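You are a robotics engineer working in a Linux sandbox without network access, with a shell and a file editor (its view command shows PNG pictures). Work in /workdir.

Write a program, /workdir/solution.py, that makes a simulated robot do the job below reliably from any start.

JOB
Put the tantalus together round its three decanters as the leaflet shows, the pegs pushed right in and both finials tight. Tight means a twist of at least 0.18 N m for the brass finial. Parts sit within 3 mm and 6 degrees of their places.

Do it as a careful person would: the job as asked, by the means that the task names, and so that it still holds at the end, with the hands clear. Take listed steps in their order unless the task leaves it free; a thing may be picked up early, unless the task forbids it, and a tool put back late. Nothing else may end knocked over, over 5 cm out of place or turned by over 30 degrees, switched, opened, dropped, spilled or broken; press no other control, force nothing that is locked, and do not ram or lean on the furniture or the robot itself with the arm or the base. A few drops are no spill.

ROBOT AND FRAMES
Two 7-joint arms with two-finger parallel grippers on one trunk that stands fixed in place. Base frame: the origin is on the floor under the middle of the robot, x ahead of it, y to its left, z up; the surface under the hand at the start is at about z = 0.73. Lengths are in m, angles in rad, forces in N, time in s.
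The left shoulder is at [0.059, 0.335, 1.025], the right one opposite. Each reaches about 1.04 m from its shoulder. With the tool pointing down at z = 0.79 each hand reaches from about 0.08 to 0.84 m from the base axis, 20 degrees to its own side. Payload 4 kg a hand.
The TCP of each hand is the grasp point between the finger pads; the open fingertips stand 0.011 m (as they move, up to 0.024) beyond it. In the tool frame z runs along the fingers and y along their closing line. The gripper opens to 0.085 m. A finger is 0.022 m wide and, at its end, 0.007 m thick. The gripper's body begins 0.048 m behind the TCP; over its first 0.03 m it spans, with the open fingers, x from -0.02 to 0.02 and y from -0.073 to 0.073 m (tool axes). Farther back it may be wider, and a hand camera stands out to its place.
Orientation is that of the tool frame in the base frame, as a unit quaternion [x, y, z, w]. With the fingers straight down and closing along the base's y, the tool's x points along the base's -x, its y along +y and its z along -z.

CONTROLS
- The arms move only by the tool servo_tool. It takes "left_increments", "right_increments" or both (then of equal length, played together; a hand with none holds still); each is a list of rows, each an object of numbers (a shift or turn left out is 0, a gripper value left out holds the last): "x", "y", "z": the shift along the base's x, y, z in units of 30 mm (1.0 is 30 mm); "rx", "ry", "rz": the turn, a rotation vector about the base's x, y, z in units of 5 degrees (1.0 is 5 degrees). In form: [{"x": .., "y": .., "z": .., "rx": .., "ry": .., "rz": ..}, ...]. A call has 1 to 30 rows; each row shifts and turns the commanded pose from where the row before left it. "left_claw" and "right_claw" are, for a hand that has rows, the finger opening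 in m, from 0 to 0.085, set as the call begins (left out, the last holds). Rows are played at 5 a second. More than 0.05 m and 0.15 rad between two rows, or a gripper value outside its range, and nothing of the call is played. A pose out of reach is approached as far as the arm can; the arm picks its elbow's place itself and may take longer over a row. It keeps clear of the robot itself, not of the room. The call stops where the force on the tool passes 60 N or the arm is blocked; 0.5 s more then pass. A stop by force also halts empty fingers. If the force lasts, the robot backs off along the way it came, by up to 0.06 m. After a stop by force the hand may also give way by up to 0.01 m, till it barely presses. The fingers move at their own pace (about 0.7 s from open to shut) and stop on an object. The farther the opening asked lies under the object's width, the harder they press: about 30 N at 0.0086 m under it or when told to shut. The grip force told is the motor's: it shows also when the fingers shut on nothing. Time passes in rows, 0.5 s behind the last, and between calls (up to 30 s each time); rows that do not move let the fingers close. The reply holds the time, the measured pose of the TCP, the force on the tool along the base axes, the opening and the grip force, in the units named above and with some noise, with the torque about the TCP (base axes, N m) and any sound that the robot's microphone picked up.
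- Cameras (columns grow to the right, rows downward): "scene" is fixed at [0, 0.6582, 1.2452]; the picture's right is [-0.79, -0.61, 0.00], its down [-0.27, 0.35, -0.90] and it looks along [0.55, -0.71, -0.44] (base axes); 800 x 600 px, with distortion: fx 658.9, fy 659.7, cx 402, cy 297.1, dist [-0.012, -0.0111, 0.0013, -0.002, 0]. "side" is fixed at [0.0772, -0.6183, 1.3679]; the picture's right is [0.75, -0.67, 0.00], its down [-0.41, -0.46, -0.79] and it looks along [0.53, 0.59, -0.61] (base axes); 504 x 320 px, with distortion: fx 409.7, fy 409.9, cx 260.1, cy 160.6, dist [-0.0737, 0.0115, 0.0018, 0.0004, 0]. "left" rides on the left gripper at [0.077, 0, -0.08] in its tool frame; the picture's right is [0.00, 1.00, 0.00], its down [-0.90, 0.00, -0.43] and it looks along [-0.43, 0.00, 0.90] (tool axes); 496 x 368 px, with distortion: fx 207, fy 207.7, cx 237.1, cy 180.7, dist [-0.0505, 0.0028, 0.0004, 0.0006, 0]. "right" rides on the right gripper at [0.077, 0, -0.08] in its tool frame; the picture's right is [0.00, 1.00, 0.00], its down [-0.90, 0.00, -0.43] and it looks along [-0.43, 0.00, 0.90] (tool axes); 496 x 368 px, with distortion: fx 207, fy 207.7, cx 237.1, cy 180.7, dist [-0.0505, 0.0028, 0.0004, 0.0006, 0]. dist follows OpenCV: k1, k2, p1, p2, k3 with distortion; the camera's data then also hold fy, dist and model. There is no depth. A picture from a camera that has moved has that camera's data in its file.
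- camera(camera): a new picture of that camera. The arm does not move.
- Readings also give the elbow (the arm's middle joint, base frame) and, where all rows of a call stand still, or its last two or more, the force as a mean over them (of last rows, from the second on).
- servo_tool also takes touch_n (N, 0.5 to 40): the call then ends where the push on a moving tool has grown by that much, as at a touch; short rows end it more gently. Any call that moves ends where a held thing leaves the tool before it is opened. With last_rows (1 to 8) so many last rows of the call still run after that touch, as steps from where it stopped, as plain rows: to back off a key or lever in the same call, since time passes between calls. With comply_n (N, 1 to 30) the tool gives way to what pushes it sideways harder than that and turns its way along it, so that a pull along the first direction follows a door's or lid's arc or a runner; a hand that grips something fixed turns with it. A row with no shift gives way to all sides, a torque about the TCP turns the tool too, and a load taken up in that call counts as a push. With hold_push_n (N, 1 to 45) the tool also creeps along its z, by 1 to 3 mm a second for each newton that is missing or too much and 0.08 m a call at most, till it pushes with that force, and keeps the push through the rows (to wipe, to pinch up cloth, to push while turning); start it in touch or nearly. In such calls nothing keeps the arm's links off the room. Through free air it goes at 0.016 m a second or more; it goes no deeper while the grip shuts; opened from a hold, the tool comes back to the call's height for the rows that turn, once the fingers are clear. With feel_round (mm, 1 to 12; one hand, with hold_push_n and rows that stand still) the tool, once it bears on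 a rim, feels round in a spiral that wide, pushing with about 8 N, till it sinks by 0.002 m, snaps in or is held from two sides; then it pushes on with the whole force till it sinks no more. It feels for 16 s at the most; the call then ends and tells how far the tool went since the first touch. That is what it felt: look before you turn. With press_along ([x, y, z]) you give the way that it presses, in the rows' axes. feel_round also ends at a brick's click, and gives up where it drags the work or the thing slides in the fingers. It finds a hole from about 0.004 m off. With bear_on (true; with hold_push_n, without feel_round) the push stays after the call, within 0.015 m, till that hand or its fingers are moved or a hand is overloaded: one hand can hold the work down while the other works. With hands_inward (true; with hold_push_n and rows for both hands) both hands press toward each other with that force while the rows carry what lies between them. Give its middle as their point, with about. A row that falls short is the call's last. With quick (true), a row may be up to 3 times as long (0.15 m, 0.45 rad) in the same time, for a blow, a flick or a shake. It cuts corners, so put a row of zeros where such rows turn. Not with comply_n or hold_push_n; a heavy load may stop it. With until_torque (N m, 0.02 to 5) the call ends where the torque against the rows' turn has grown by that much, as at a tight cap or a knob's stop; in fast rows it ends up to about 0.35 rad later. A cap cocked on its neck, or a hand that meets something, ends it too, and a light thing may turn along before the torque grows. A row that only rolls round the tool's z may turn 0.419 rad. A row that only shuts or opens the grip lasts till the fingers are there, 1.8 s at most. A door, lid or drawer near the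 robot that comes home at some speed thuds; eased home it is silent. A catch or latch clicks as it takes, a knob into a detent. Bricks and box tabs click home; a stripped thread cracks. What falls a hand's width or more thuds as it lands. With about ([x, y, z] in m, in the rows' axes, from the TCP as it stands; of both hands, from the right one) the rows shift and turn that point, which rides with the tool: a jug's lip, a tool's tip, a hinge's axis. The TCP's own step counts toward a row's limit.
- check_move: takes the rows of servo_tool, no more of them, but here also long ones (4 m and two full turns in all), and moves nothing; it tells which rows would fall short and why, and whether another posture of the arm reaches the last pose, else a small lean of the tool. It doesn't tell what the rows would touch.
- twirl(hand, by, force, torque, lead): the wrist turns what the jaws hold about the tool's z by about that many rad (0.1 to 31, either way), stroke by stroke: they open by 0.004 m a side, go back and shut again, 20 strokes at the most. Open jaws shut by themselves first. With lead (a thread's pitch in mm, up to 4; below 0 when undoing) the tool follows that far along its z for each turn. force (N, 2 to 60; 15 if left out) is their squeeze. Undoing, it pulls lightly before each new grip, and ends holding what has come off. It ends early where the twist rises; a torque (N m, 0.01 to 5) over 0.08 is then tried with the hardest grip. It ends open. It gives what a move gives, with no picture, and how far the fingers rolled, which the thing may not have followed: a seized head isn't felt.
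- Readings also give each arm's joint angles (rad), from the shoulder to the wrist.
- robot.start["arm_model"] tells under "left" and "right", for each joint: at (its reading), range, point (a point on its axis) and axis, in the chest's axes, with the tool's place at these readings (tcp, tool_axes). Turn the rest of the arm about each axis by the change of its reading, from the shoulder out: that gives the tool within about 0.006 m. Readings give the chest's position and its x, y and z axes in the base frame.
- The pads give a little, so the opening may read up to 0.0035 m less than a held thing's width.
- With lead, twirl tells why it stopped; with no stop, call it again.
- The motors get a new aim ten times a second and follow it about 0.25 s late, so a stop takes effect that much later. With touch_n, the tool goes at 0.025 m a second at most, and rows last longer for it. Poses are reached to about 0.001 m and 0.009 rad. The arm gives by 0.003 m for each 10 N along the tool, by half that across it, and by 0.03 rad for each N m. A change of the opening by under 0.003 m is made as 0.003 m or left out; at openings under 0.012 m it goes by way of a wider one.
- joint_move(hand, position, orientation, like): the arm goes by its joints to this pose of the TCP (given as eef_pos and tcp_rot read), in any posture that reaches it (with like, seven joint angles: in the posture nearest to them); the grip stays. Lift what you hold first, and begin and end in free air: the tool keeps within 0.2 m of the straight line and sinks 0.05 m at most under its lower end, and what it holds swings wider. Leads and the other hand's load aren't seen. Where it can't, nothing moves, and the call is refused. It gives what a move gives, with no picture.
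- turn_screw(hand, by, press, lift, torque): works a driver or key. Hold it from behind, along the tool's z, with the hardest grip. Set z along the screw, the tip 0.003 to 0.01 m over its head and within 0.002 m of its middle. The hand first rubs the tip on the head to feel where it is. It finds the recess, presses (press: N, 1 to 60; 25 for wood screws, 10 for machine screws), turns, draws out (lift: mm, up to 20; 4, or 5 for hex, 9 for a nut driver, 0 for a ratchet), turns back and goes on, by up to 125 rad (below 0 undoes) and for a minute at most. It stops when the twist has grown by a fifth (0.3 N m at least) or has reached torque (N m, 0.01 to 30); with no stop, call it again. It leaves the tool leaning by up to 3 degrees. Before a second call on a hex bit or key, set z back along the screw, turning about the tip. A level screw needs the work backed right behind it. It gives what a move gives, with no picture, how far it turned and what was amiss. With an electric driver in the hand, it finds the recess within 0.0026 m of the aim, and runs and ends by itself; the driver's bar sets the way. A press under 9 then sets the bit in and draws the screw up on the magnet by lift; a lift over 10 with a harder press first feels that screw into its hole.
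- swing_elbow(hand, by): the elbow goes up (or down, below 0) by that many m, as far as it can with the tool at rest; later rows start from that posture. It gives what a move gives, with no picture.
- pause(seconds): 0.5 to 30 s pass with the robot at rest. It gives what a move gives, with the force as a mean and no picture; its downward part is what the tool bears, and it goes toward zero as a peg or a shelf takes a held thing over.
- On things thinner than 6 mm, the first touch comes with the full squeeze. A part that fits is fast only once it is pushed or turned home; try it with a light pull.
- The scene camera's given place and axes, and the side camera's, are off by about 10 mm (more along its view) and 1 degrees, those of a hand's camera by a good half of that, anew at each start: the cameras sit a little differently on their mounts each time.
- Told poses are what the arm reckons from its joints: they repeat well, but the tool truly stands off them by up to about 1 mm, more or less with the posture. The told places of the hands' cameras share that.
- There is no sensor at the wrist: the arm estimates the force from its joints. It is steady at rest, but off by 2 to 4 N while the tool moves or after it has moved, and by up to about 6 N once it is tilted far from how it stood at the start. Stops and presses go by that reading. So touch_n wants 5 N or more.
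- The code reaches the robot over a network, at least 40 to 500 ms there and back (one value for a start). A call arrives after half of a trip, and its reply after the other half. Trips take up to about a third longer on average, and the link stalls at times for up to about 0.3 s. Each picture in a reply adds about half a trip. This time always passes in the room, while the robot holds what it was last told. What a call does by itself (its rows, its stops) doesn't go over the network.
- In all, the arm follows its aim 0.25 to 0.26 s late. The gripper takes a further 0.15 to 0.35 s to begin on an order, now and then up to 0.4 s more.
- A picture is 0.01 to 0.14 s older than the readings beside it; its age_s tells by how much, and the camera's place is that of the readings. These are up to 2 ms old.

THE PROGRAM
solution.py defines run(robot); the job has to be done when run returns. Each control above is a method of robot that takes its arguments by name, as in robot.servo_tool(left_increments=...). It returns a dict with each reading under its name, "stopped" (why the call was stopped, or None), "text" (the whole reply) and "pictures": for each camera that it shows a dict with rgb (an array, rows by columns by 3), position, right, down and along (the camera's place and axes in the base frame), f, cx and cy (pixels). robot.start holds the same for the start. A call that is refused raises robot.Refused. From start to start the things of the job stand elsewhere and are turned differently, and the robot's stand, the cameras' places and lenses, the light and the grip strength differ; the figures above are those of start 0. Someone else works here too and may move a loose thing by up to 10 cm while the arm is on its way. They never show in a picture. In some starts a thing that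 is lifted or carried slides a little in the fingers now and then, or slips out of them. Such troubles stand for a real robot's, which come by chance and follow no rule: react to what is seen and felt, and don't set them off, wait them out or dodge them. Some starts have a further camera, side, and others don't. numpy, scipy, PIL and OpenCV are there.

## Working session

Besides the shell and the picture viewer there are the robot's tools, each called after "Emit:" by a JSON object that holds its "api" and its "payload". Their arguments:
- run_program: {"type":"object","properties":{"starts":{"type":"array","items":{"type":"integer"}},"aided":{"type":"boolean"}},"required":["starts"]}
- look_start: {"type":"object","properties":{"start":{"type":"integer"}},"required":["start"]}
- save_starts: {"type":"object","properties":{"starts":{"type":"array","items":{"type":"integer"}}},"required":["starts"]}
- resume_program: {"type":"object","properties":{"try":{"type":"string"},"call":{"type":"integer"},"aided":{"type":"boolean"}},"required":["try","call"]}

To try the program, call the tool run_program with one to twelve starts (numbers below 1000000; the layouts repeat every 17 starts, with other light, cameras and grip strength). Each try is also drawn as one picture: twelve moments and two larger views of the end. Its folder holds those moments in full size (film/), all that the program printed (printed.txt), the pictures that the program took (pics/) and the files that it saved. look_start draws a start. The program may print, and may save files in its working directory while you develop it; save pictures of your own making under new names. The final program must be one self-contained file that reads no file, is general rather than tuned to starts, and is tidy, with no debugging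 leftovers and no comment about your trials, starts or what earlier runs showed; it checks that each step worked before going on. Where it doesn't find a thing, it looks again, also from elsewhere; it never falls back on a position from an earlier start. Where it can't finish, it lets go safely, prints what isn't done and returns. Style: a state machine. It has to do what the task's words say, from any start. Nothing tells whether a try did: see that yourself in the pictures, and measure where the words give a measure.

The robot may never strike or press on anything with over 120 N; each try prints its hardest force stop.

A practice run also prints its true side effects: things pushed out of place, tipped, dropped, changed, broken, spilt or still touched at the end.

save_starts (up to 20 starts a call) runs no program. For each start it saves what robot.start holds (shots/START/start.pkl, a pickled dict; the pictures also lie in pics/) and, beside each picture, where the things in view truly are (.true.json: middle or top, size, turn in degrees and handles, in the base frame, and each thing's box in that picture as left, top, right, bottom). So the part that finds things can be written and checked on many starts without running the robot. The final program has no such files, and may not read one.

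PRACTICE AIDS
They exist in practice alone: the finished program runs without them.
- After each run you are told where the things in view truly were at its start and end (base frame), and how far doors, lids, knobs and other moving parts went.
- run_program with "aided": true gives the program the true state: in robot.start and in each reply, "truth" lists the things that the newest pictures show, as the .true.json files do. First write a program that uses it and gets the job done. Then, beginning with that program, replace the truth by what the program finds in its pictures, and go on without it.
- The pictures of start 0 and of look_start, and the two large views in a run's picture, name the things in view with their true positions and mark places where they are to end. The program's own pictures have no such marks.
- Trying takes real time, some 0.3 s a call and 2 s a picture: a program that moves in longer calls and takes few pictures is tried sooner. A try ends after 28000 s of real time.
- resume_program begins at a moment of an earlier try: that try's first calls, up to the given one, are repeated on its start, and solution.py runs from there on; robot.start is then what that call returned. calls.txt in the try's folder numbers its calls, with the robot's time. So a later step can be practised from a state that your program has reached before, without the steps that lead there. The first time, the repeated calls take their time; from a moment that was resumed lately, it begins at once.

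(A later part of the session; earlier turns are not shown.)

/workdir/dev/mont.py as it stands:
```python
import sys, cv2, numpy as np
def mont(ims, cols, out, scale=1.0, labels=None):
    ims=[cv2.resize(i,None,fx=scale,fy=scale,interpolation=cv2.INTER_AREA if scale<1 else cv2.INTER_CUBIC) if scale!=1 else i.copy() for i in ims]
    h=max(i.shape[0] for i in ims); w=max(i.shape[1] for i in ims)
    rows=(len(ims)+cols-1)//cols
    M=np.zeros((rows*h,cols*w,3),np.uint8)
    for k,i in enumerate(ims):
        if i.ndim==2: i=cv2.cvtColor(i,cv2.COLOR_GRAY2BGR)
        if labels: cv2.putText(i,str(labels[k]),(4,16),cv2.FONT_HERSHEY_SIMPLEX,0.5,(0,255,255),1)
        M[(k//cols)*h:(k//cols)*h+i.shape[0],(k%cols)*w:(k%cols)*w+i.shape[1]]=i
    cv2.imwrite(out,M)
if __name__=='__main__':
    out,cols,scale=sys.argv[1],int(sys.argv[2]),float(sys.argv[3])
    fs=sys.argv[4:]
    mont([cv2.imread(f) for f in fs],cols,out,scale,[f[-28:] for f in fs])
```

```bash
cd /workdir && ls && ls src dev runs
```

```text
dev
pics
runs
shots
solution.py
src
start0
view
dev:
base.py
build.py
geo.py
ld.py
m1.py
m2.py
m3.py
m4.py
mont.py
sol.py
t1.py
t2.py
t3.py
util.py
x1.py
x10.py
x11.py
x12.py
x13.py
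x2.py
x3.py
x4.py
x5.py
x6.py
x7.py
x8.py
x9.py
x_plinth.pkl

runs:
002_start0
003_start0
004_start0
005_start0
006_start0
007_start0
008_start0
009_start0
010_start0
011_start0
012_start0
013_start0
014_start0
015_start0

src:
a_geometry.py
b_vision.py
```

```bash
cd /workdir && cat src/a_geometry.py
```

```text
"""Put the tantalus together round its three decanters.

The hand cameras find the parts by their colours and shapes, a planner picks grips and
clear paths, and a state machine works through the steps of the leaflet.
"""
import itertools
from collections import Counter, namedtuple

import cv2
import numpy as np
from scipy.sparse.csgraph import dijkstra
from scipy.spatial.transform import Rotation

MM, DEG = 0.001, np.pi / 180
TABLE = 0.73
X, Y, Z = np.eye(3)
HANDS = ("left", "right")
OUTWARD = {"left": 1, "right": -1}


class Setback(Exception):
    """A step did not go as it should; the message tells how."""


# ---------------------------------------------------------------- frames

def turn(vector):
    """The 4x4 rotation, or stack of them, for a rotation vector."""
    vector = np.asarray(vector, float)
    T = np.tile(np.eye(4), vector.shape[:-1] + (1, 1))
    T[..., :3, :3] = Rotation.from_rotvec(vector).as_matrix()
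    return T


def shift(vector):
    """The 4x4 translation, or stack of them, for a vector."""
    vector = np.asarray(vector, float)
    T = np.tile(np.eye(4), vector.shape[:-1] + (1, 1))
    T[..., :3, 3] = vector
    return T


def moved(T, motion):
    """A pose shifted by motion[:3] and turned by motion[3:] about its own origin."""
    result = turn(motion[3:]) @ T
    result[:3, 3] = T[:3, 3] + motion[:3]
    return result


def between(A, B):
    """The shift and the turn that lead from pose A to pose B."""
    return np.r_[B[:3, 3] - A[:3, 3], Rotation.from_matrix(B[:3, :3] @ A[:3, :3].T).as_rotvec()]


def apply(T, points):
    """Points carried by a pose, or by each pose of a stack."""
    return points @ np.swapaxes(T[..., :3, :3], -1, -2) + T[..., None, :3, 3]


def unit(vector):
    return vector / (np.linalg.norm(vector, axis=-1, keepdims=True) + 1e-12)


def grid(*axes):
    return np.stack(np.meshgrid(*axes, indexing="ij"), -1).reshape(-1, len(axes))


inv, norm = np.linalg.inv, np.linalg.norm
DOWN = turn(Y * np.pi)


# ---------------------------------------------------------------- shapes
# An edge sample is a point, its tangent and the normals of the two faces that meet there.
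# A solid is a box (centre, half sizes) whose upright corners are rounded by a radius.

def line(a, b, face, other, pitch=6 * MM):
    count = int(np.clip(norm(b - a) / pitch, 2, 24))
    along = np.linspace(0, 1, 2 * count + 1)[1::2, None]
    return np.c_[a + along * (b - a), np.tile(np.r_[unit(b - a), face, other], (count, 1))]


def block_edges(centre, half):
    edges = []
    for i, a, b in itertools.product(range(3), (1, -1), (1, -1)):
        along, one, two = np.roll(np.eye(3), -i, 0) * [[0.92], [a], [b]]
        middle = centre + half * (one + two)
        edges.append(line(middle - half * along, middle + half * along, one, two))
    return np.vstack(edges)


def window(centre, u, v):
    """The rim of a rectangle of half sides u and v in a face whose normal is u x v."""
    centre, u, v = (np.array(a, float) * MM for a in (centre, u, v))
    face = unit(np.cross(u, v))
    return np.vstack([line(centre + a - 0.85 * b, centre + a + 0.85 * b, face, face)
                      for a, b in ((u, v), (-u, v), (v, u), (-v, u))])


def ring(centre, radius, face=Z):
    """A level circle that shows from the side of the given face."""
    angles = np.linspace(0, 2 * np.pi, int(np.clip(radius * 1.2, 10, 24)), endpoint=False)
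    out = np.c_[np.cos(angles), np.sin(angles), 0 * angles]
    faces = np.tile(face, (len(out), 2))
    return np.c_[(np.array(centre) + radius * out) * MM, np.cross(Z, out), faces]


def carried(T, edges):
    turned = edges.reshape(-1, 4, 3) @ T[:3, :3].T
    turned[:, 0] += T[:3, 3]
    return turned.reshape(-1, 12)


def hoops(T, heights, radii, count):
    """Points on circles round the z axis of a pose."""
    angles = np.linspace(0, 2 * np.pi, count, endpoint=False)
    return apply(T, np.vstack([np.c_[r * np.cos(angles), r * np.sin(angles), z + 0 * angles]
                               for z, r in zip(heights, radii)]))


def outline(clouds, eye):
    """The common outline, as seen from eye, of convex bodies that are given by their points."""
    ahead = unit(np.vstack(clouds).mean(0) - eye)
    across = unit(np.cross(ahead, (0.36, 0.48, 0.8)))
    sheet = np.c_[across, np.cross(ahead, across)]
    pieces, walls = [], []
    for points in clouds:
        flat = (points - eye) @ sheet / ((points - eye) @ ahead)[:, None]
        hull = cv2.convexHull((flat * 1000).astype(np.float32), returnPoints=False)[:, 0]
        corners, middle = points[np.r_[hull, hull[0]]], points.mean(0)
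        steps = np.diff(corners, axis=0)
        out = unit(np.cross(steps, corners[1:] - eye))
        out *= np.sign(out @ (eye - middle))[:, None]
        seen = np.r_[0, np.cumsum(norm(np.diff(unit(corners - eye), axis=0), axis=1))]
        count = int(np.clip(seen[-1] * norm(middle - eye) / (3 * MM), 20, 60))
        at = np.linspace(0, seen[-1], count, endpoint=False)
        k = np.searchsorted(seen, at, "right") - 1
        P = corners[k] + steps[k] * ((at - seen[k]) / (seen[k + 1] - seen[k]))[:, None]
        back = unit(eye - P)
        pieces.append(np.c_[P, np.cross(back, out[k]), unit(out[k] + back), unit(out[k] - back)])
        walls.append(out)
    for i, j in itertools.permutations(range(len(clouds)), 2):
        pieces[i] = pieces[i][((pieces[i][:, :3] - eye) @ walls[j].T).max(1) > 0.3 * MM]
    return np.vstack(pieces)


def solid_distance(points, solids):
    """Signed distances from points (..., 3) to solids (n, 7) in the same frame."""
    q = np.abs(points[..., None, :] - solids[:, :3]) - solids[:, 3:6]
    qx, qy = q[..., 0] + solids[:, 6], q[..., 1] + solids[:, 6]
    side = (np.hypot(np.maximum(qx, 0), np.maximum(qy, 0))
            + np.minimum(np.maximum(qx, qy), 0) - solids[:, 6])
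    end = q[..., 2]
    return np.hypot(np.maximum(side, 0), np.maximum(end, 0)) + np.minimum(np.maximum(side, end), 0)


class Shape:
    """A part's form in mm: blocks (centre, size), convex turned pieces and marks on faces.

    rests lists how the part can lie on a level top, as turns from upright, the usual way first.
    """

    def __init__(self, blocks=(), turned=(), marks=(), rests=((0, 0, 0),)):
        self.round = not blocks
        self.blocks = [(np.array(c) * MM, np.array(size) * MM / 2) for c, size in blocks]
        self.turned = [(T, np.array(profile) * MM) for T, profile in turned]
        self.clouds = [hoops(T, *profile.T, 48) for T, profile in self.turned]
        self.fixed_edges = np.vstack([np.zeros((0, 12)), *marks,
                                      *(block_edges(*block) for block in self.blocks)])
        solids = [np.r_[centre, half, 0] for centre, half in self.blocks]
        for T, profile in self.turned:
            for (z0, r0), (z1, r1) in zip(profile, profile[1:]):
                slices = max(1, round(abs(r1 - r0) / (4 * MM)))
                for at in (np.arange(slices) + 0.5) / slices:
                    r = r0 + at * (r1 - r0)
                    half = np.abs(T[:3, :3] @ (r, r, (z1 - z0) / slices / 2))
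                    centre = T[:3, 3] + T[:3, 2] * (z0 + at * (z1 - z0))
                    solids.append(np.r_[centre, half, r * round(abs(T[2, 2]))])
        self.solids = np.array(solids)
        self.low = (self.solids[:, :3] - self.solids[:, 3:6]).min(0)
        self.high = (self.solids[:, :3] + self.solids[:, 3:6]).max(0)
        self.middle = (self.low + self.high) / 2
        self.radius = norm(self.high - self.low) / 2
        self.skin = self.skin_points()
        self.rests = [turn(np.array(vector) * DEG) for vector in rests]
        for T in self.rests:
            T[:3, 3] = -T[:3, :3] @ self.middle
            T[2, 3] -= apply(T, self.skin)[:, 2].min()

    def skin_points(self):
        points = [block_edges(*block)[::2, :3] for block in self.blocks]
        points += [centre + half * grid(*[(-1, 1)] * 3) for centre, half in self.blocks]
        for T, profile in self.turned:
            heights = np.union1d(profile[:, 0], np.arange(*profile[[0, -1], 0], 20 * MM))
            points.append(hoops(T, heights, np.interp(heights, *profile.T), 8))
        return np.vstack(points)

    def distance(self, points):
        return solid_distance(points, self.solids).min(-1)

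    def edges(self, eye):
        """The edge samples for an eye at the given place in the part's frame."""
        if not self.clouds:
            return self.fixed_edges
        return np.vstack([self.fixed_edges, outline(self.clouds, eye)])


UPRIGHT = np.eye(4)
PLINTH_TOP, PLINTH_FRONT, POCKET_FLOOR, POCKET_PITCH = 34 * MM, 47.5 * MM, 20 * MM, 72 * MM
POST_SPAN, PEG_HEIGHT, PEG_HEAD, PEG_LENGTH = 128 * MM, 19.5 * MM, 16 * MM, 88 * MM
TENON, POST_TOP, STUD_TOP, BAR_THICK = 27 * MM, 186 * MM, 211 * MM, 13.5 * MM
NECK_TOP, PLUG = 134 * MM, 17 * MM

PLINTH = Shape(
    blocks=[((0, 0, 17), (303.6, 94.7, 33.4))],
    marks=[*(ring((x, 0, 33.7), 30.5) for x in (-72, 0, 72)),
           *(window((x, 0, 33.7), (9.9, 0, 0), (0, 18.9, 0)) for x in (-128, 128)),
           *(window((x, -47.4, 19.5), (3.9, 0, 0), (0, 0, 3.9)) for x in (-128, 128)),
           window((0, -47.4, 17.5), (45, 0, 0), (0, 0, 8))])
POST = Shape(
    blocks=[((0, 0, 13.5), (18, 36, 27)), ((0, 0, 106.5), (25, 45, 159))],
    turned=[(UPRIGHT, [(186, 2.9), (211, 2.9)])],
    marks=[window((0, y, 12.5), (3.9, 0, 0), (0, 0, -3.9 * np.sign(y))) for y in (-18, 18)],
    rests=[(90, 0, 0), (0, 90, 0)])
BAR = Shape(
    blocks=[((0, 0, 6.75), (292, 38, 13.5))],
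    turned=[(shift(Z * 52 * MM) @ turn(Y * np.pi / 2), [(-36, 6), (36, 6)]),
            *(((shift(X * x * MM)), [(13.5, 6), (46, 6)]) for x in (-45, 45))],
    marks=[ring((x, 0, 13.5), 4) for x in (-128, 128)],
    rests=[(0, 0, 0), (90, 0, 0), (109, 0, 0)])
PEG = Shape(
    turned=[(UPRIGHT, [(0, 6.3), (1.2, 7.5), (16, 7.5)]),
            (UPRIGHT, [(16, 3.15), (84, 3.15), (88, 2)])],
    rests=[(0, 93.6, 0), (0, 0, 0)])
DECANTER = Shape(
    turned=[(UPRIGHT, [(0, 28), (3, 28.8), (83, 28.8), (107, 14.4)]),
            (UPRIGHT, [(107, 14.4), (134, 14.4)])],
    marks=[ring((0, 0, 134), 10.5)],
    rests=[(0, 0, 0), (0, 90, 0)])
STOPPER = Shape(
    turned=[(UPRIGHT, [(0, 7.8), (18, 9.1)]), (UPRIGHT, [(18, 12.5), (21, 12.5)]),
            (UPRIGHT, [(22, 5), (32, 14.5), (43.5, 14.5), (52, 7.8)])],
    rests=[(0, 0, 0), (0, 80, 0), (0, 115, 0), (0, 180, 0)])
FINIAL = Shape(
    turned=[(UPRIGHT, [(0, 12.9), (13, 12.9), (16, 10), (26, 1)])],
    rests=[(0, 0, 0), (0, 90, 0), (0, 135, 0)])
PEG_REST = Shape(blocks=[((0, 0, 8.7), (59.5, 99.5, 17.4))])
RACK = Shape(blocks=[((0, 0, 12.8), (49.5, 169.5, 25.6))])
LEAFLET = Shape(blocks=[((0, 0, 163), (4, 420, 326))], rests=[(0, 36, 0)])


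class Part:
    """A thing on the table: its pose is in the base frame, None as long as it is not found."""

    def __init__(self, name, shape, colour, loose=True):
        self.name, self.shape, self.colour, self.loose = name, shape, colour, loose
        self.pose = None

    @property
    def centre(self):
        return apply(self.pose, self.shape.middle)[0]


def tip_reach(width):
    """How far the fingertips stand beyond the TCP: they swing forward as the jaws shut."""
    return min(np.sqrt(0.05715 ** 2 - (width / 2 - 0.0049) ** 2) - 0.032, 0.0243)


def hand_spheres(width):
    """The hand at an opening as spheres (x, y, z, radius) in the tool frame."""
    w, tip = width / MM / 2, tip_reach(width) / MM
    elbow = -63 - 24 * width / 0.085
    finger = [(x, w + 3.6, tip - s, 3.8) for x in (-7.2, 0, 7.2) for s in (3.8, 11, 19, 27, 34)]
    finger += [(x, w + y, tip - s, r) for x in (-6, 6)
               for y, s, r in ((7.5, 24, 5), (10, 33, 7), (15, 42, 8), (24, 51, 9))]
    for at in (0.25, 0.5, 0.75, 1):
        finger += [(x, (w + 25) * (1 - at) + 60 * at, (tip - 51) * (1 - at) + elbow * at, 12)
                   for x in (-5, 5)]
    for at in (0.05, 0.35, 0.65):
        finger += [(x, (w + 8) * (1 - at) + 13 * at, (tip - 45) * (1 - at) - 77 * at, 7)
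                   for x in (-13, 13)]
    side = finger + [(0, 18, -69, 21), (0, 42, -82, 21), (82, 9, -95, 19), (-41, 9, -94, 17),
                     (-41, 9, -108, 17), (58, 28, -149, 20)]
    body = [(0, 0, -z, 42) for z in (118, 145, 175, 205)] + [(0, 0, -z, 52) for z in (255, 310)]
    body += [(52, 0, -112, 12), (60, 0, -149, 20)]
    return np.array(side + [(x, -y, z, r) for x, y, z, r in side] + body) * MM
```

```bash
cd /workdir && cat src/b_vision.py && cat dev/util.py dev/build.py dev/t3.py
```

```text
# ---------------------------------------------------------------- pictures

class View:
    """A picture of a hand camera, with the tool's pose and opening at that moment."""

    def __init__(self, picture, mount, tool, width):
        self.mount, self.tool = mount, tool
        self.told = shift(picture["position"])
        axes = np.c_[picture["right"], picture["down"], picture["along"]]
        self.told[:3, :3] = Rotation.from_matrix(axes).as_matrix()
        self.focal = np.array([picture["f"], picture.get("fy", picture["f"])])
        self.centre = np.array([picture["cx"], picture["cy"]])
        self.dist = picture.get("dist", (0,) * 5)
        self.rgb = picture["rgb"]
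        self.light = ((self.rgb / 255) ** 2.2).astype(np.float32)
        self.open = self.past_the_hand(width)
        self.colours = None

    @property
    def pose(self):
        return self.told @ self.mount

    def project(self, points):
        """Pixel places of points in the base frame; what is not ahead lands far outside."""
        pose = self.pose
        local = (points - pose[:3, 3]) @ pose[:3, :3]
        depth = np.maximum(local[..., 2], 1e-3)
        x, y = local[..., 0] / depth, local[..., 1] / depth
        rr = np.minimum(x * x + y * y, 4)
        k1, k2, p1, p2, k3 = self.dist
        gain = 1 + rr * (k1 + rr * (k2 + rr * k3))
        pixels = np.stack([x * gain + 2 * p1 * x * y + p2 * (rr + 2 * x * x),
                           y * gain + 2 * p2 * x * y + p1 * (rr + 2 * y * y)], -1)
        return np.where(local[..., 2:] > 0.02, pixels * self.focal + self.centre, -1e4)

    def past_the_hand(self, width):
        """The mask of the pixels that the hand's own fingers leave free."""
        mask = np.zeros(self.rgb.shape[:2], np.uint8)
        mask[4:-4, 4:-4] = 1
        spheres = hand_spheres(width)
        spheres = spheres[(spheres[:, 2] > -0.09) & (np.abs(spheres[:, 0]) < 0.02)]
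        centres = apply(self.tool, spheres[:, :3])
        depths = (centres - self.pose[:3, 3]) @ self.pose[:3, 2]
        for pixel, radius in zip(self.project(centres), spheres[:, 3] / depths * self.focal[0]):
            if np.abs(pixel).max() < 2000:
                cv2.circle(mask, tuple(np.round(pixel).astype(int)), int(radius * 1.1 + 2.5), 0, -1)
        return mask

    @staticmethod
    def sample(image, pixels, how=cv2.INTER_LINEAR):
        """The image's values at pixel places (n, m, 2), zero outside it."""
        return cv2.remap(image, pixels.astype(np.float32), None, how)

    def shows(self, points, pixels, blockers):
        """Which points are in the picture, neither behind the hand nor behind a blocker."""
        seen = self.sample(self.open, pixels[None], cv2.INTER_NEAREST)[0] > 0
        for solids, pose, slack in blockers:
            eye = apply(inv(pose), self.pose[:3, 3])
            rays = apply(inv(pose), points)[:, None] - eye + 1e-9
            half = solids[:, 3:6] + slack
            half[:, :2] -= 0.15 * solids[:, 6:]
            ends = [(solids[:, :3] + side * np.maximum(half, 0) - eye) / rays for side in (-1, 1)]
            enter, leave = np.minimum(*ends).max(-1), np.maximum(*ends).min(-1)
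            before = 1 - (3 * MM + 2 * max(slack, 0)) / norm(rays, axis=-1)
            seen &= ~((enter < leave) & (leave > 0) & (enter < before)).any(1)
        return seen


class Trace:
    """The visible edge samples of a part in a view, and the picture's contrast across them."""

    STEP = 0.5

    def __init__(self, view, part, pose, others, reach):
        self.view = view
        eye = view.pose[:3, 3]
        edges = carried(pose, part.shape.edges(apply(inv(pose), eye)[0]))
        back = unit(eye - edges[:, :3])
        one, two = (back * edges[:, 6:9]).sum(1), (back * edges[:, 9:12]).sum(1)
        keep = (np.maximum(one, two) > 0.15) & (np.minimum(abs(one), abs(two)) > 0.08)
        blockers = [(part.shape.solids[:len(part.shape.blocks)], pose, -0.7 * MM)]
        blockers += [(other.shape.solids, other.pose, 1.5 * MM) for other in others]
        keep &= view.shows(edges[:, :3], view.project(edges[:, :3]), blockers)
        edges, self.outline = edges[keep], (one * two < 0)[keep]
        self.local = apply(inv(pose), edges[:, :3])
        self.pixels = view.project(edges[:, :3])
        along = unit(view.project(edges[:, :3] + 1e-4 * edges[:, 3:6]) - self.pixels)
        self.normal = along[:, ::-1] * (-1, 1)
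        outward = view.project(edges[:, :3] + 1e-4 * (edges[:, 6:9] + edges[:, 9:12])) - self.pixels
        self.normal *= np.where((outward * self.normal).sum(1) < 0, -1, 1)[:, None]
        self.offsets = np.arange(-reach - 1, reach + 1.01, self.STEP)
        self.contrast = np.zeros((len(edges), len(self.offsets)))
        if len(edges):
            steps = np.arange(-reach - 2, reach + 2.01, self.STEP)
            across = self.pixels[:, None] + steps[:, None] * self.normal[:, None]
            light = sum(view.sample(view.light, across + k * along[:, None], cv2.INTER_CUBIC)
                        for k in (-1, 0, 1)).clip(0) / 3
            self.rise = norm(light[:, 4:] - light[:, :-4], axis=2)
            level = (light[:, 4:] + light[:, :-4]).mean(2) / 2
            self.contrast = self.rise / (level + 0.004) ** 0.75

    def best_slide(self, reach):
        """The shift in the picture that lays the most samples on edges."""
        slides = grid(*[np.arange(-reach, reach + 0.1)] * 2)
        slides = slides[norm(slides, axis=1) <= reach]
        columns = np.round((slides @ self.normal.T - self.offsets[0]) / self.STEP).astype(int)
        found = np.sqrt(np.minimum(self.contrast, 1))[np.arange(len(self.normal)), columns].mean(1)
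        return slides[np.argmax(found * (1 - 0.1 * (norm(slides, axis=1) / reach) ** 2))]

    def match(self, spread, slide=(0, 0)):
        """For each sample the offset to the likeliest edge near it, and that edge's weight."""
        rise = self.rise
        peak = np.zeros(rise.shape, bool)
        peak[:, 1:-1] = (rise[:, 1:-1] >= rise[:, :-2]) & (rise[:, 1:-1] > rise[:, 2:])
        away = self.offsets - (self.normal @ slide)[:, None]
        merit = peak * np.minimum(self.contrast, 0.6) * np.exp(-0.5 * (away / spread) ** 2)
        rows, k = np.arange(len(rise)), merit.argmax(1).clip(1, rise.shape[1] - 2)
        a, b, c = rise[rows, k - 1], rise[rows, k], rise[rows, k + 1]
        offset = self.offsets[k] + self.STEP * 0.5 * (a - c) / np.minimum(a - 2 * b + c, -1e-9)
        weight = np.clip((self.contrast[rows, k] - 0.06) / 0.25, 0, 1) * (merit[rows, k] > 0.01)
        return np.where(weight > 0, offset, 0), weight


Fit = namedtuple("Fit", "pose share count")


def doubt(sizes, axes=UPRIGHT):
    """How firmly a pose is known, from its likely errors (mm, degrees) along some axes."""
    both = np.kron(np.eye(2), axes[:3, :3])
    return both @ np.diag(1 / (np.array(sizes) * np.repeat((MM, DEG), 3)) ** 2) @ both.T


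ON_TABLE = doubt((15, 15, 0.5, 0.15, 0.15, 8))


def fit_edges(views, priors, others=(), reach=8, mounts=()):
    """Lay the models of parts on the edges in the views; gives a Fit for each.

    priors holds for each part how firmly its pose is known. The camera mounts that are listed
    are corrected along the way.
    """
    parts = list(priors)
    middles = [shift(part.shape.middle) for part in parts]
    first = [part.pose @ middle for part, middle in zip(parts, middles)]
    now = [T.copy() for T in first]
    size = 7 * len(parts) + 6 * len(mounts)
    swell = np.zeros(len(parts))
    spreads = [s for s in (2.5, 2.0, 1.5, 1.2, 1.0) if s <= reach]
    for spread in spreads:
        sliding = spread == spreads[0] and reach > 3
        matches = []
        for (i, part), view in itertools.product(enumerate(parts), views):
            rest = [p for p in others if p is not part and p.pose is not None]
            trace = Trace(view, part, now[i] @ inv(middles[i]), rest, reach + 3 if sliding else 5)
            if len(trace.local) >= 6:
                slide = trace.best_slide(reach) if sliding else np.zeros(2)
                offset, weight = trace.match(spread, slide)
                matches.append((i, trace, trace.pixels + offset[:, None] * trace.normal, weight))
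        for again in range(3):
            H, g = np.zeros((size, size)), np.zeros(size)
            hits, counts = np.zeros(len(parts)), np.zeros(len(parts))
            for i, trace, target, weight in matches:
                view = trace.view
                P = apply(now[i] @ inv(middles[i]), trace.local)
                pixels = view.project(P + np.r_[np.zeros((1, 3)), 1e-5 * np.eye(3)][:, None])
                across = ((pixels - target) * trace.normal).sum(-1)
                error, slope = across[0] + swell[i] * trace.outline, (across[1:] - across[0]).T / 1e-5
                J = np.zeros((len(P), size))
                J[:, 7 * i:7 * i + 7] = np.c_[slope, np.cross(P - now[i][:3, 3], slope), trace.outline]
                for k, mount in enumerate(mounts):
                    if mount is view.mount:
                        at = 7 * len(parts) + 6 * k
                        lever = np.cross(P - view.pose[:3, 3], slope)
                        J[:, at:at + 6] = -np.c_[slope @ view.told[:3, :3], lever @ view.told[:3, :3]]
                scale = reach if sliding and not again else 0.45 * spread
                trust = weight / (1 + (error / scale) ** 2) / (0.15 + 0.01 * len(P))
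                H += J.T @ (J * trust[:, None])
                g += J.T @ (trust * error)
                hits[i] += ((weight > 0.2) & (abs(error) < 0.8)).sum()
                counts[i] += len(P)
            firm = [(7 * i, priors[p], between(first[i], now[i])) for i, p in enumerate(parts)]
            firm += [(7 * i + 6, np.eye(1) / 0.4 ** 2, swell[i:i + 1]) for i in range(len(parts))]
            firm += [(7 * len(parts) + 6 * k, doubt((5, 5, 7, 0.6, 0.6, 0.6)), between(UPRIGHT, mount))
                     for k, mount in enumerate(mounts)]
            for at, firmness, strayed in firm:
                span = slice(at, at + len(strayed))
                H[span, span] += firmness
                g[span] += firmness @ strayed
            step = -np.linalg.solve(H, g)
            for i in range(len(parts)):
                now[i] = moved(now[i], step[7 * i:7 * i + 6])
                swell[i] += step[7 * i + 6]
            for k, mount in enumerate(mounts):
                mount[:] = moved(mount, step[7 * len(parts) + 6 * k:][:6])
    return [Fit(T @ inv(middle), hit / max(count, 1), int(count))
            for T, middle, hit, count in zip(now, middles, hits, counts)]
import sys,os,pickle,json,glob,time
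sys.path.insert(0,'/workdir/dev')
os.system('python3 /workdir/dev/build.py')
from sol import *
from mont import mont
np.set_printoptions(suppress=True,precision=2,linewidth=200)
def load(run): return pickle.load(open(glob.glob(f'/workdir/runs/{run}*/shots.pkl')[0],'rb'))
def toolof(r,h,pre=''):
    T=shift(r[pre+h+'_eef_pos']); T[:3,:3]=Rotation.from_quat(r[pre+h+'_tcp_rot']).as_matrix(); return T
def oldview(s,mount):
    h=s['cam']; C=shift(s['position']); C[:3,:3]=np.c_[s['right'],s['down'],s['along']]
    v=View(s,mount,C@inv(CAMT),s.get('r_'+h+'_width',0.085)); v.truth=s['truth']; return v
CAMT=shift((0.077,0,-0.08)); CAMT[:3,:3]=np.c_[Y,unit(np.array([-0.9036,0,-0.4284])),unit(np.array([-0.4284,0,0.9036]))]
def canvas(v,sc=2,gam=0.8,mask=False):
    im=(((v.rgb/255.)**gam)*255).astype(np.uint8)[...,::-1].copy()
    if mask: im[...,0][v.open==0]=120
    return cv2.resize(im,None,fx=sc,fy=sc,interpolation=cv2.INTER_CUBIC)
def dots(im,px,sc=2,col=(0,255,255)):
    for u in (px+.5)*sc-.5:
        if abs(u).max()<1e4: cv2.circle(im,(int(round(u[0]*8)),int(round(u[1]*8))),6,col,-1,cv2.LINE_AA,3)
def overlay(v,parts,sc=2,mask=False,gam=0.8):
    im=canvas(v,sc,gam,mask); parts=[p for p in parts if p.pose is not None]
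    for p in parts:
        t=Trace(v,p,p.pose,[q for q in parts if q is not p],3)
        if len(t.local):
            o,w=t.match(1.0); ok=(w>0.2)&(abs(o)<0.9)
            dots(im,t.pixels[ok],sc,(0,255,0)); dots(im,t.pixels[~ok],sc,(255,0,255))
    return im
def crop(im,v,P,half,sc):
    c=np.round(v.project(np.array(P)[None])[0]*sc).astype(int); h=int(half*sc)
    im=cv2.copyMakeBorder(im,h,h,h,h,0); c=np.clip(c,0,[im.shape[1]-2*h,im.shape[0]-2*h]); return im[c[1]:c[1]+2*h,c[0]:c[0]+2*h]
SH={'tantalus plinth':(PLINTH,'wood'),'end post':(POST,'wood'),'locking bar':(BAR,'wood'),'brass peg':(PEG,'brass'),'brass finial':(FINIAL,'brass'),'tantalus leaflet':(LEAFLET,'paper')}
for c in ('red','green','blue'): SH[c+' decanter']=(DECANTER,c); SH[c+' stopper']=(STOPPER,c)
def truepart(t):
    """pose from a truth entry (axis direction of lying round things is a guess from yaw)"""
    sh,c=SH[t['name']]; p=Part(t['name'],sh,c); yaw=t['yaw']*DEG; tilt=t.get('tilt',0)*DEG
    if sh is POST and tilt>0.5: R=turn(Z*yaw)@turn(X*np.pi/2)
    elif sh is PEG: R=turn(Z*(yaw-np.pi/2))@turn(Y*tilt)
    elif sh is LEAFLET: R=turn(Z*(yaw+np.pi/2))@turn(Y*36*DEG)
    elif sh.round: R=turn(Z*(yaw+np.pi/2))@turn(Y*tilt)
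    else: R=turn(Z*yaw)
    p.pose=shift(t['centre'])@R@shift(-sh.middle); return p
M0=moved(np.eye(4),np.array([-2.24,-2.92,7.61,3.44,4.98,0.37])*1e-3)

def fitdims(make,x0,groups,prior=3.0,iters=6):
    """groups: list of (pose, firmness, views, others)"""
    from scipy.spatial import cKDTree
    x=np.array(x0,float); poses=[g[0].copy() for g in groups]; n=len(x)
    for it in range(iters):
        sp=[2.5,2,1.5,1.2,1,1][min(it,5)]; part=Part('p',make(x),'x'); TG=[]
        for gi,(p0,F,views,others) in enumerate(groups):
            for v in views:
                t=Trace(v,part,poses[gi],others,5)
                if len(t.local)<6: continue
                o,w=t.match(sp); TG.append((gi,v,t.pixels+o[:,None]*t.normal,t.normal,w,t.local))
        def res(shape,poses):
            out=[]
            for gi,v,q,nn,w,loc in TG:
                E=shape.edges(apply(inv(poses[gi]),v.pose[:3,3])[0]); k=cKDTree(E[:,:3]).query(loc)[1]
                E=carried(poses[gi],E[k]); px=v.project(E[:,:3]); al=unit(v.project(E[:,:3]+1e-4*E[:,3:6])-px); m=al[:,::-1]*(-1,1); m*=np.sign((m*nn).sum(1))[:,None]
                out.append(((px-q)*m).sum(1))
            return np.concatenate(out)
        W=np.concatenate([t[4] for t in TG]); r=res(part.shape,poses); J=[]
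        for k in range(n):
            e=np.zeros(n); e[k]=0.15; J.append(np.clip((res(make(x+e),poses)-res(make(x-e),poses))/0.3,-3,3))
        for gi in range(len(groups)):
            for k in range(6):
                e=np.zeros(6); e[k]=1e-4 if k<3 else 1e-3; P=list(poses); P[gi]=moved(poses[gi],e); J.append((res(part.shape,P)-r)/e[k])
        J=np.array(J).T; w=W/(1+(r/(0.45*sp))**2)/0.3; H=J.T@(J*w[:,None]); g=J.T@(w*r)
        H[:n,:n]+=np.eye(n)/prior**2; g[:n]+=(x-x0)/prior**2
        for gi,G in enumerate(groups):
            s=slice(n+6*gi,n+6*gi+6); H[s,s]+=G[1]; g[s]+=G[1]@between(G[0],poses[gi])
        d=-np.linalg.solve(H,g); x+=d[:n]
        for gi in range(len(groups)): poses[gi]=moved(poses[gi],d[n+6*gi:n+6*gi+6])
    print('x',np.round(x,1),'sd',np.round(np.sqrt(np.diag(inv(H)))[:n],1),'n',len(r),'inl',round(((abs(r)<0.8)&(W>0.2)).mean(),2))
    for G,P in zip(groups,poses): print('   moved',np.round(between(G[0],P)/np.repeat((MM,DEG),3),1))
    return x,poses
import sys,glob
src=''.join(open(f).read() for f in sorted(glob.glob('/workdir/src/*.py')))
open('/workdir/dev/sol.py','w').write(src)
if len(sys.argv)>1:
    open('/workdir/solution.py','w').write(src+''.join('\n'+open('/workdir/dev/'+f+'.py').read() for f in sys.argv[1:] if f!='final'))
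from util import *
S=load('011'); S3=load('003'); S8=load('008'); S9=load('009'); S5=load('005'); S4=load('004'); S7=load('007'); S12=load('012'); S2=load('002')
def tp(s,name,near=None):
    L=[truepart(t) for t in s['truth'] if t['name']==name]
    if near is not None: L.sort(key=lambda p:norm(p.centre[:2]-near))
    return L[0]
print([(i,s['cam'][0],s['tag']) for i,s in enumerate(S3)]); print([(i,s['cam'][0],s['tag']) for i,s in enumerate(S5)]); print([(i,s['cam'][0],s['tag']) for i,s in enumerate(S12)]); print([(i,s['cam'][0],s['tag']) for i,s in enumerate(S2)])
# calibrate the right camera
MR=np.eye(4); W=[oldview(s,MR) for s in S2 if s['cam']=='right']; pl=tp(S2[0],'tantalus plinth')
t=time.time(); f=fit_edges(W,{pl:ON_TABLE},reach=12,mounts=[MR]); print(f[0][1:],between(pl.pose,f[0].pose)*1e3,between(UPRIGHT,MR)*1e3,time.time()-t)
ML=np.eye(4); W=[oldview(s,ML) for s in S3 if s['cam']=='left']
f=fit_edges(W,{pl:ON_TABLE},reach=12,mounts=[ML]); print(f[0][1:],between(pl.pose,f[0].pose)*1e3,between(UPRIGHT,ML)*1e3)
pickle.dump((ML,MR),open('m0.pkl','wb'))
```

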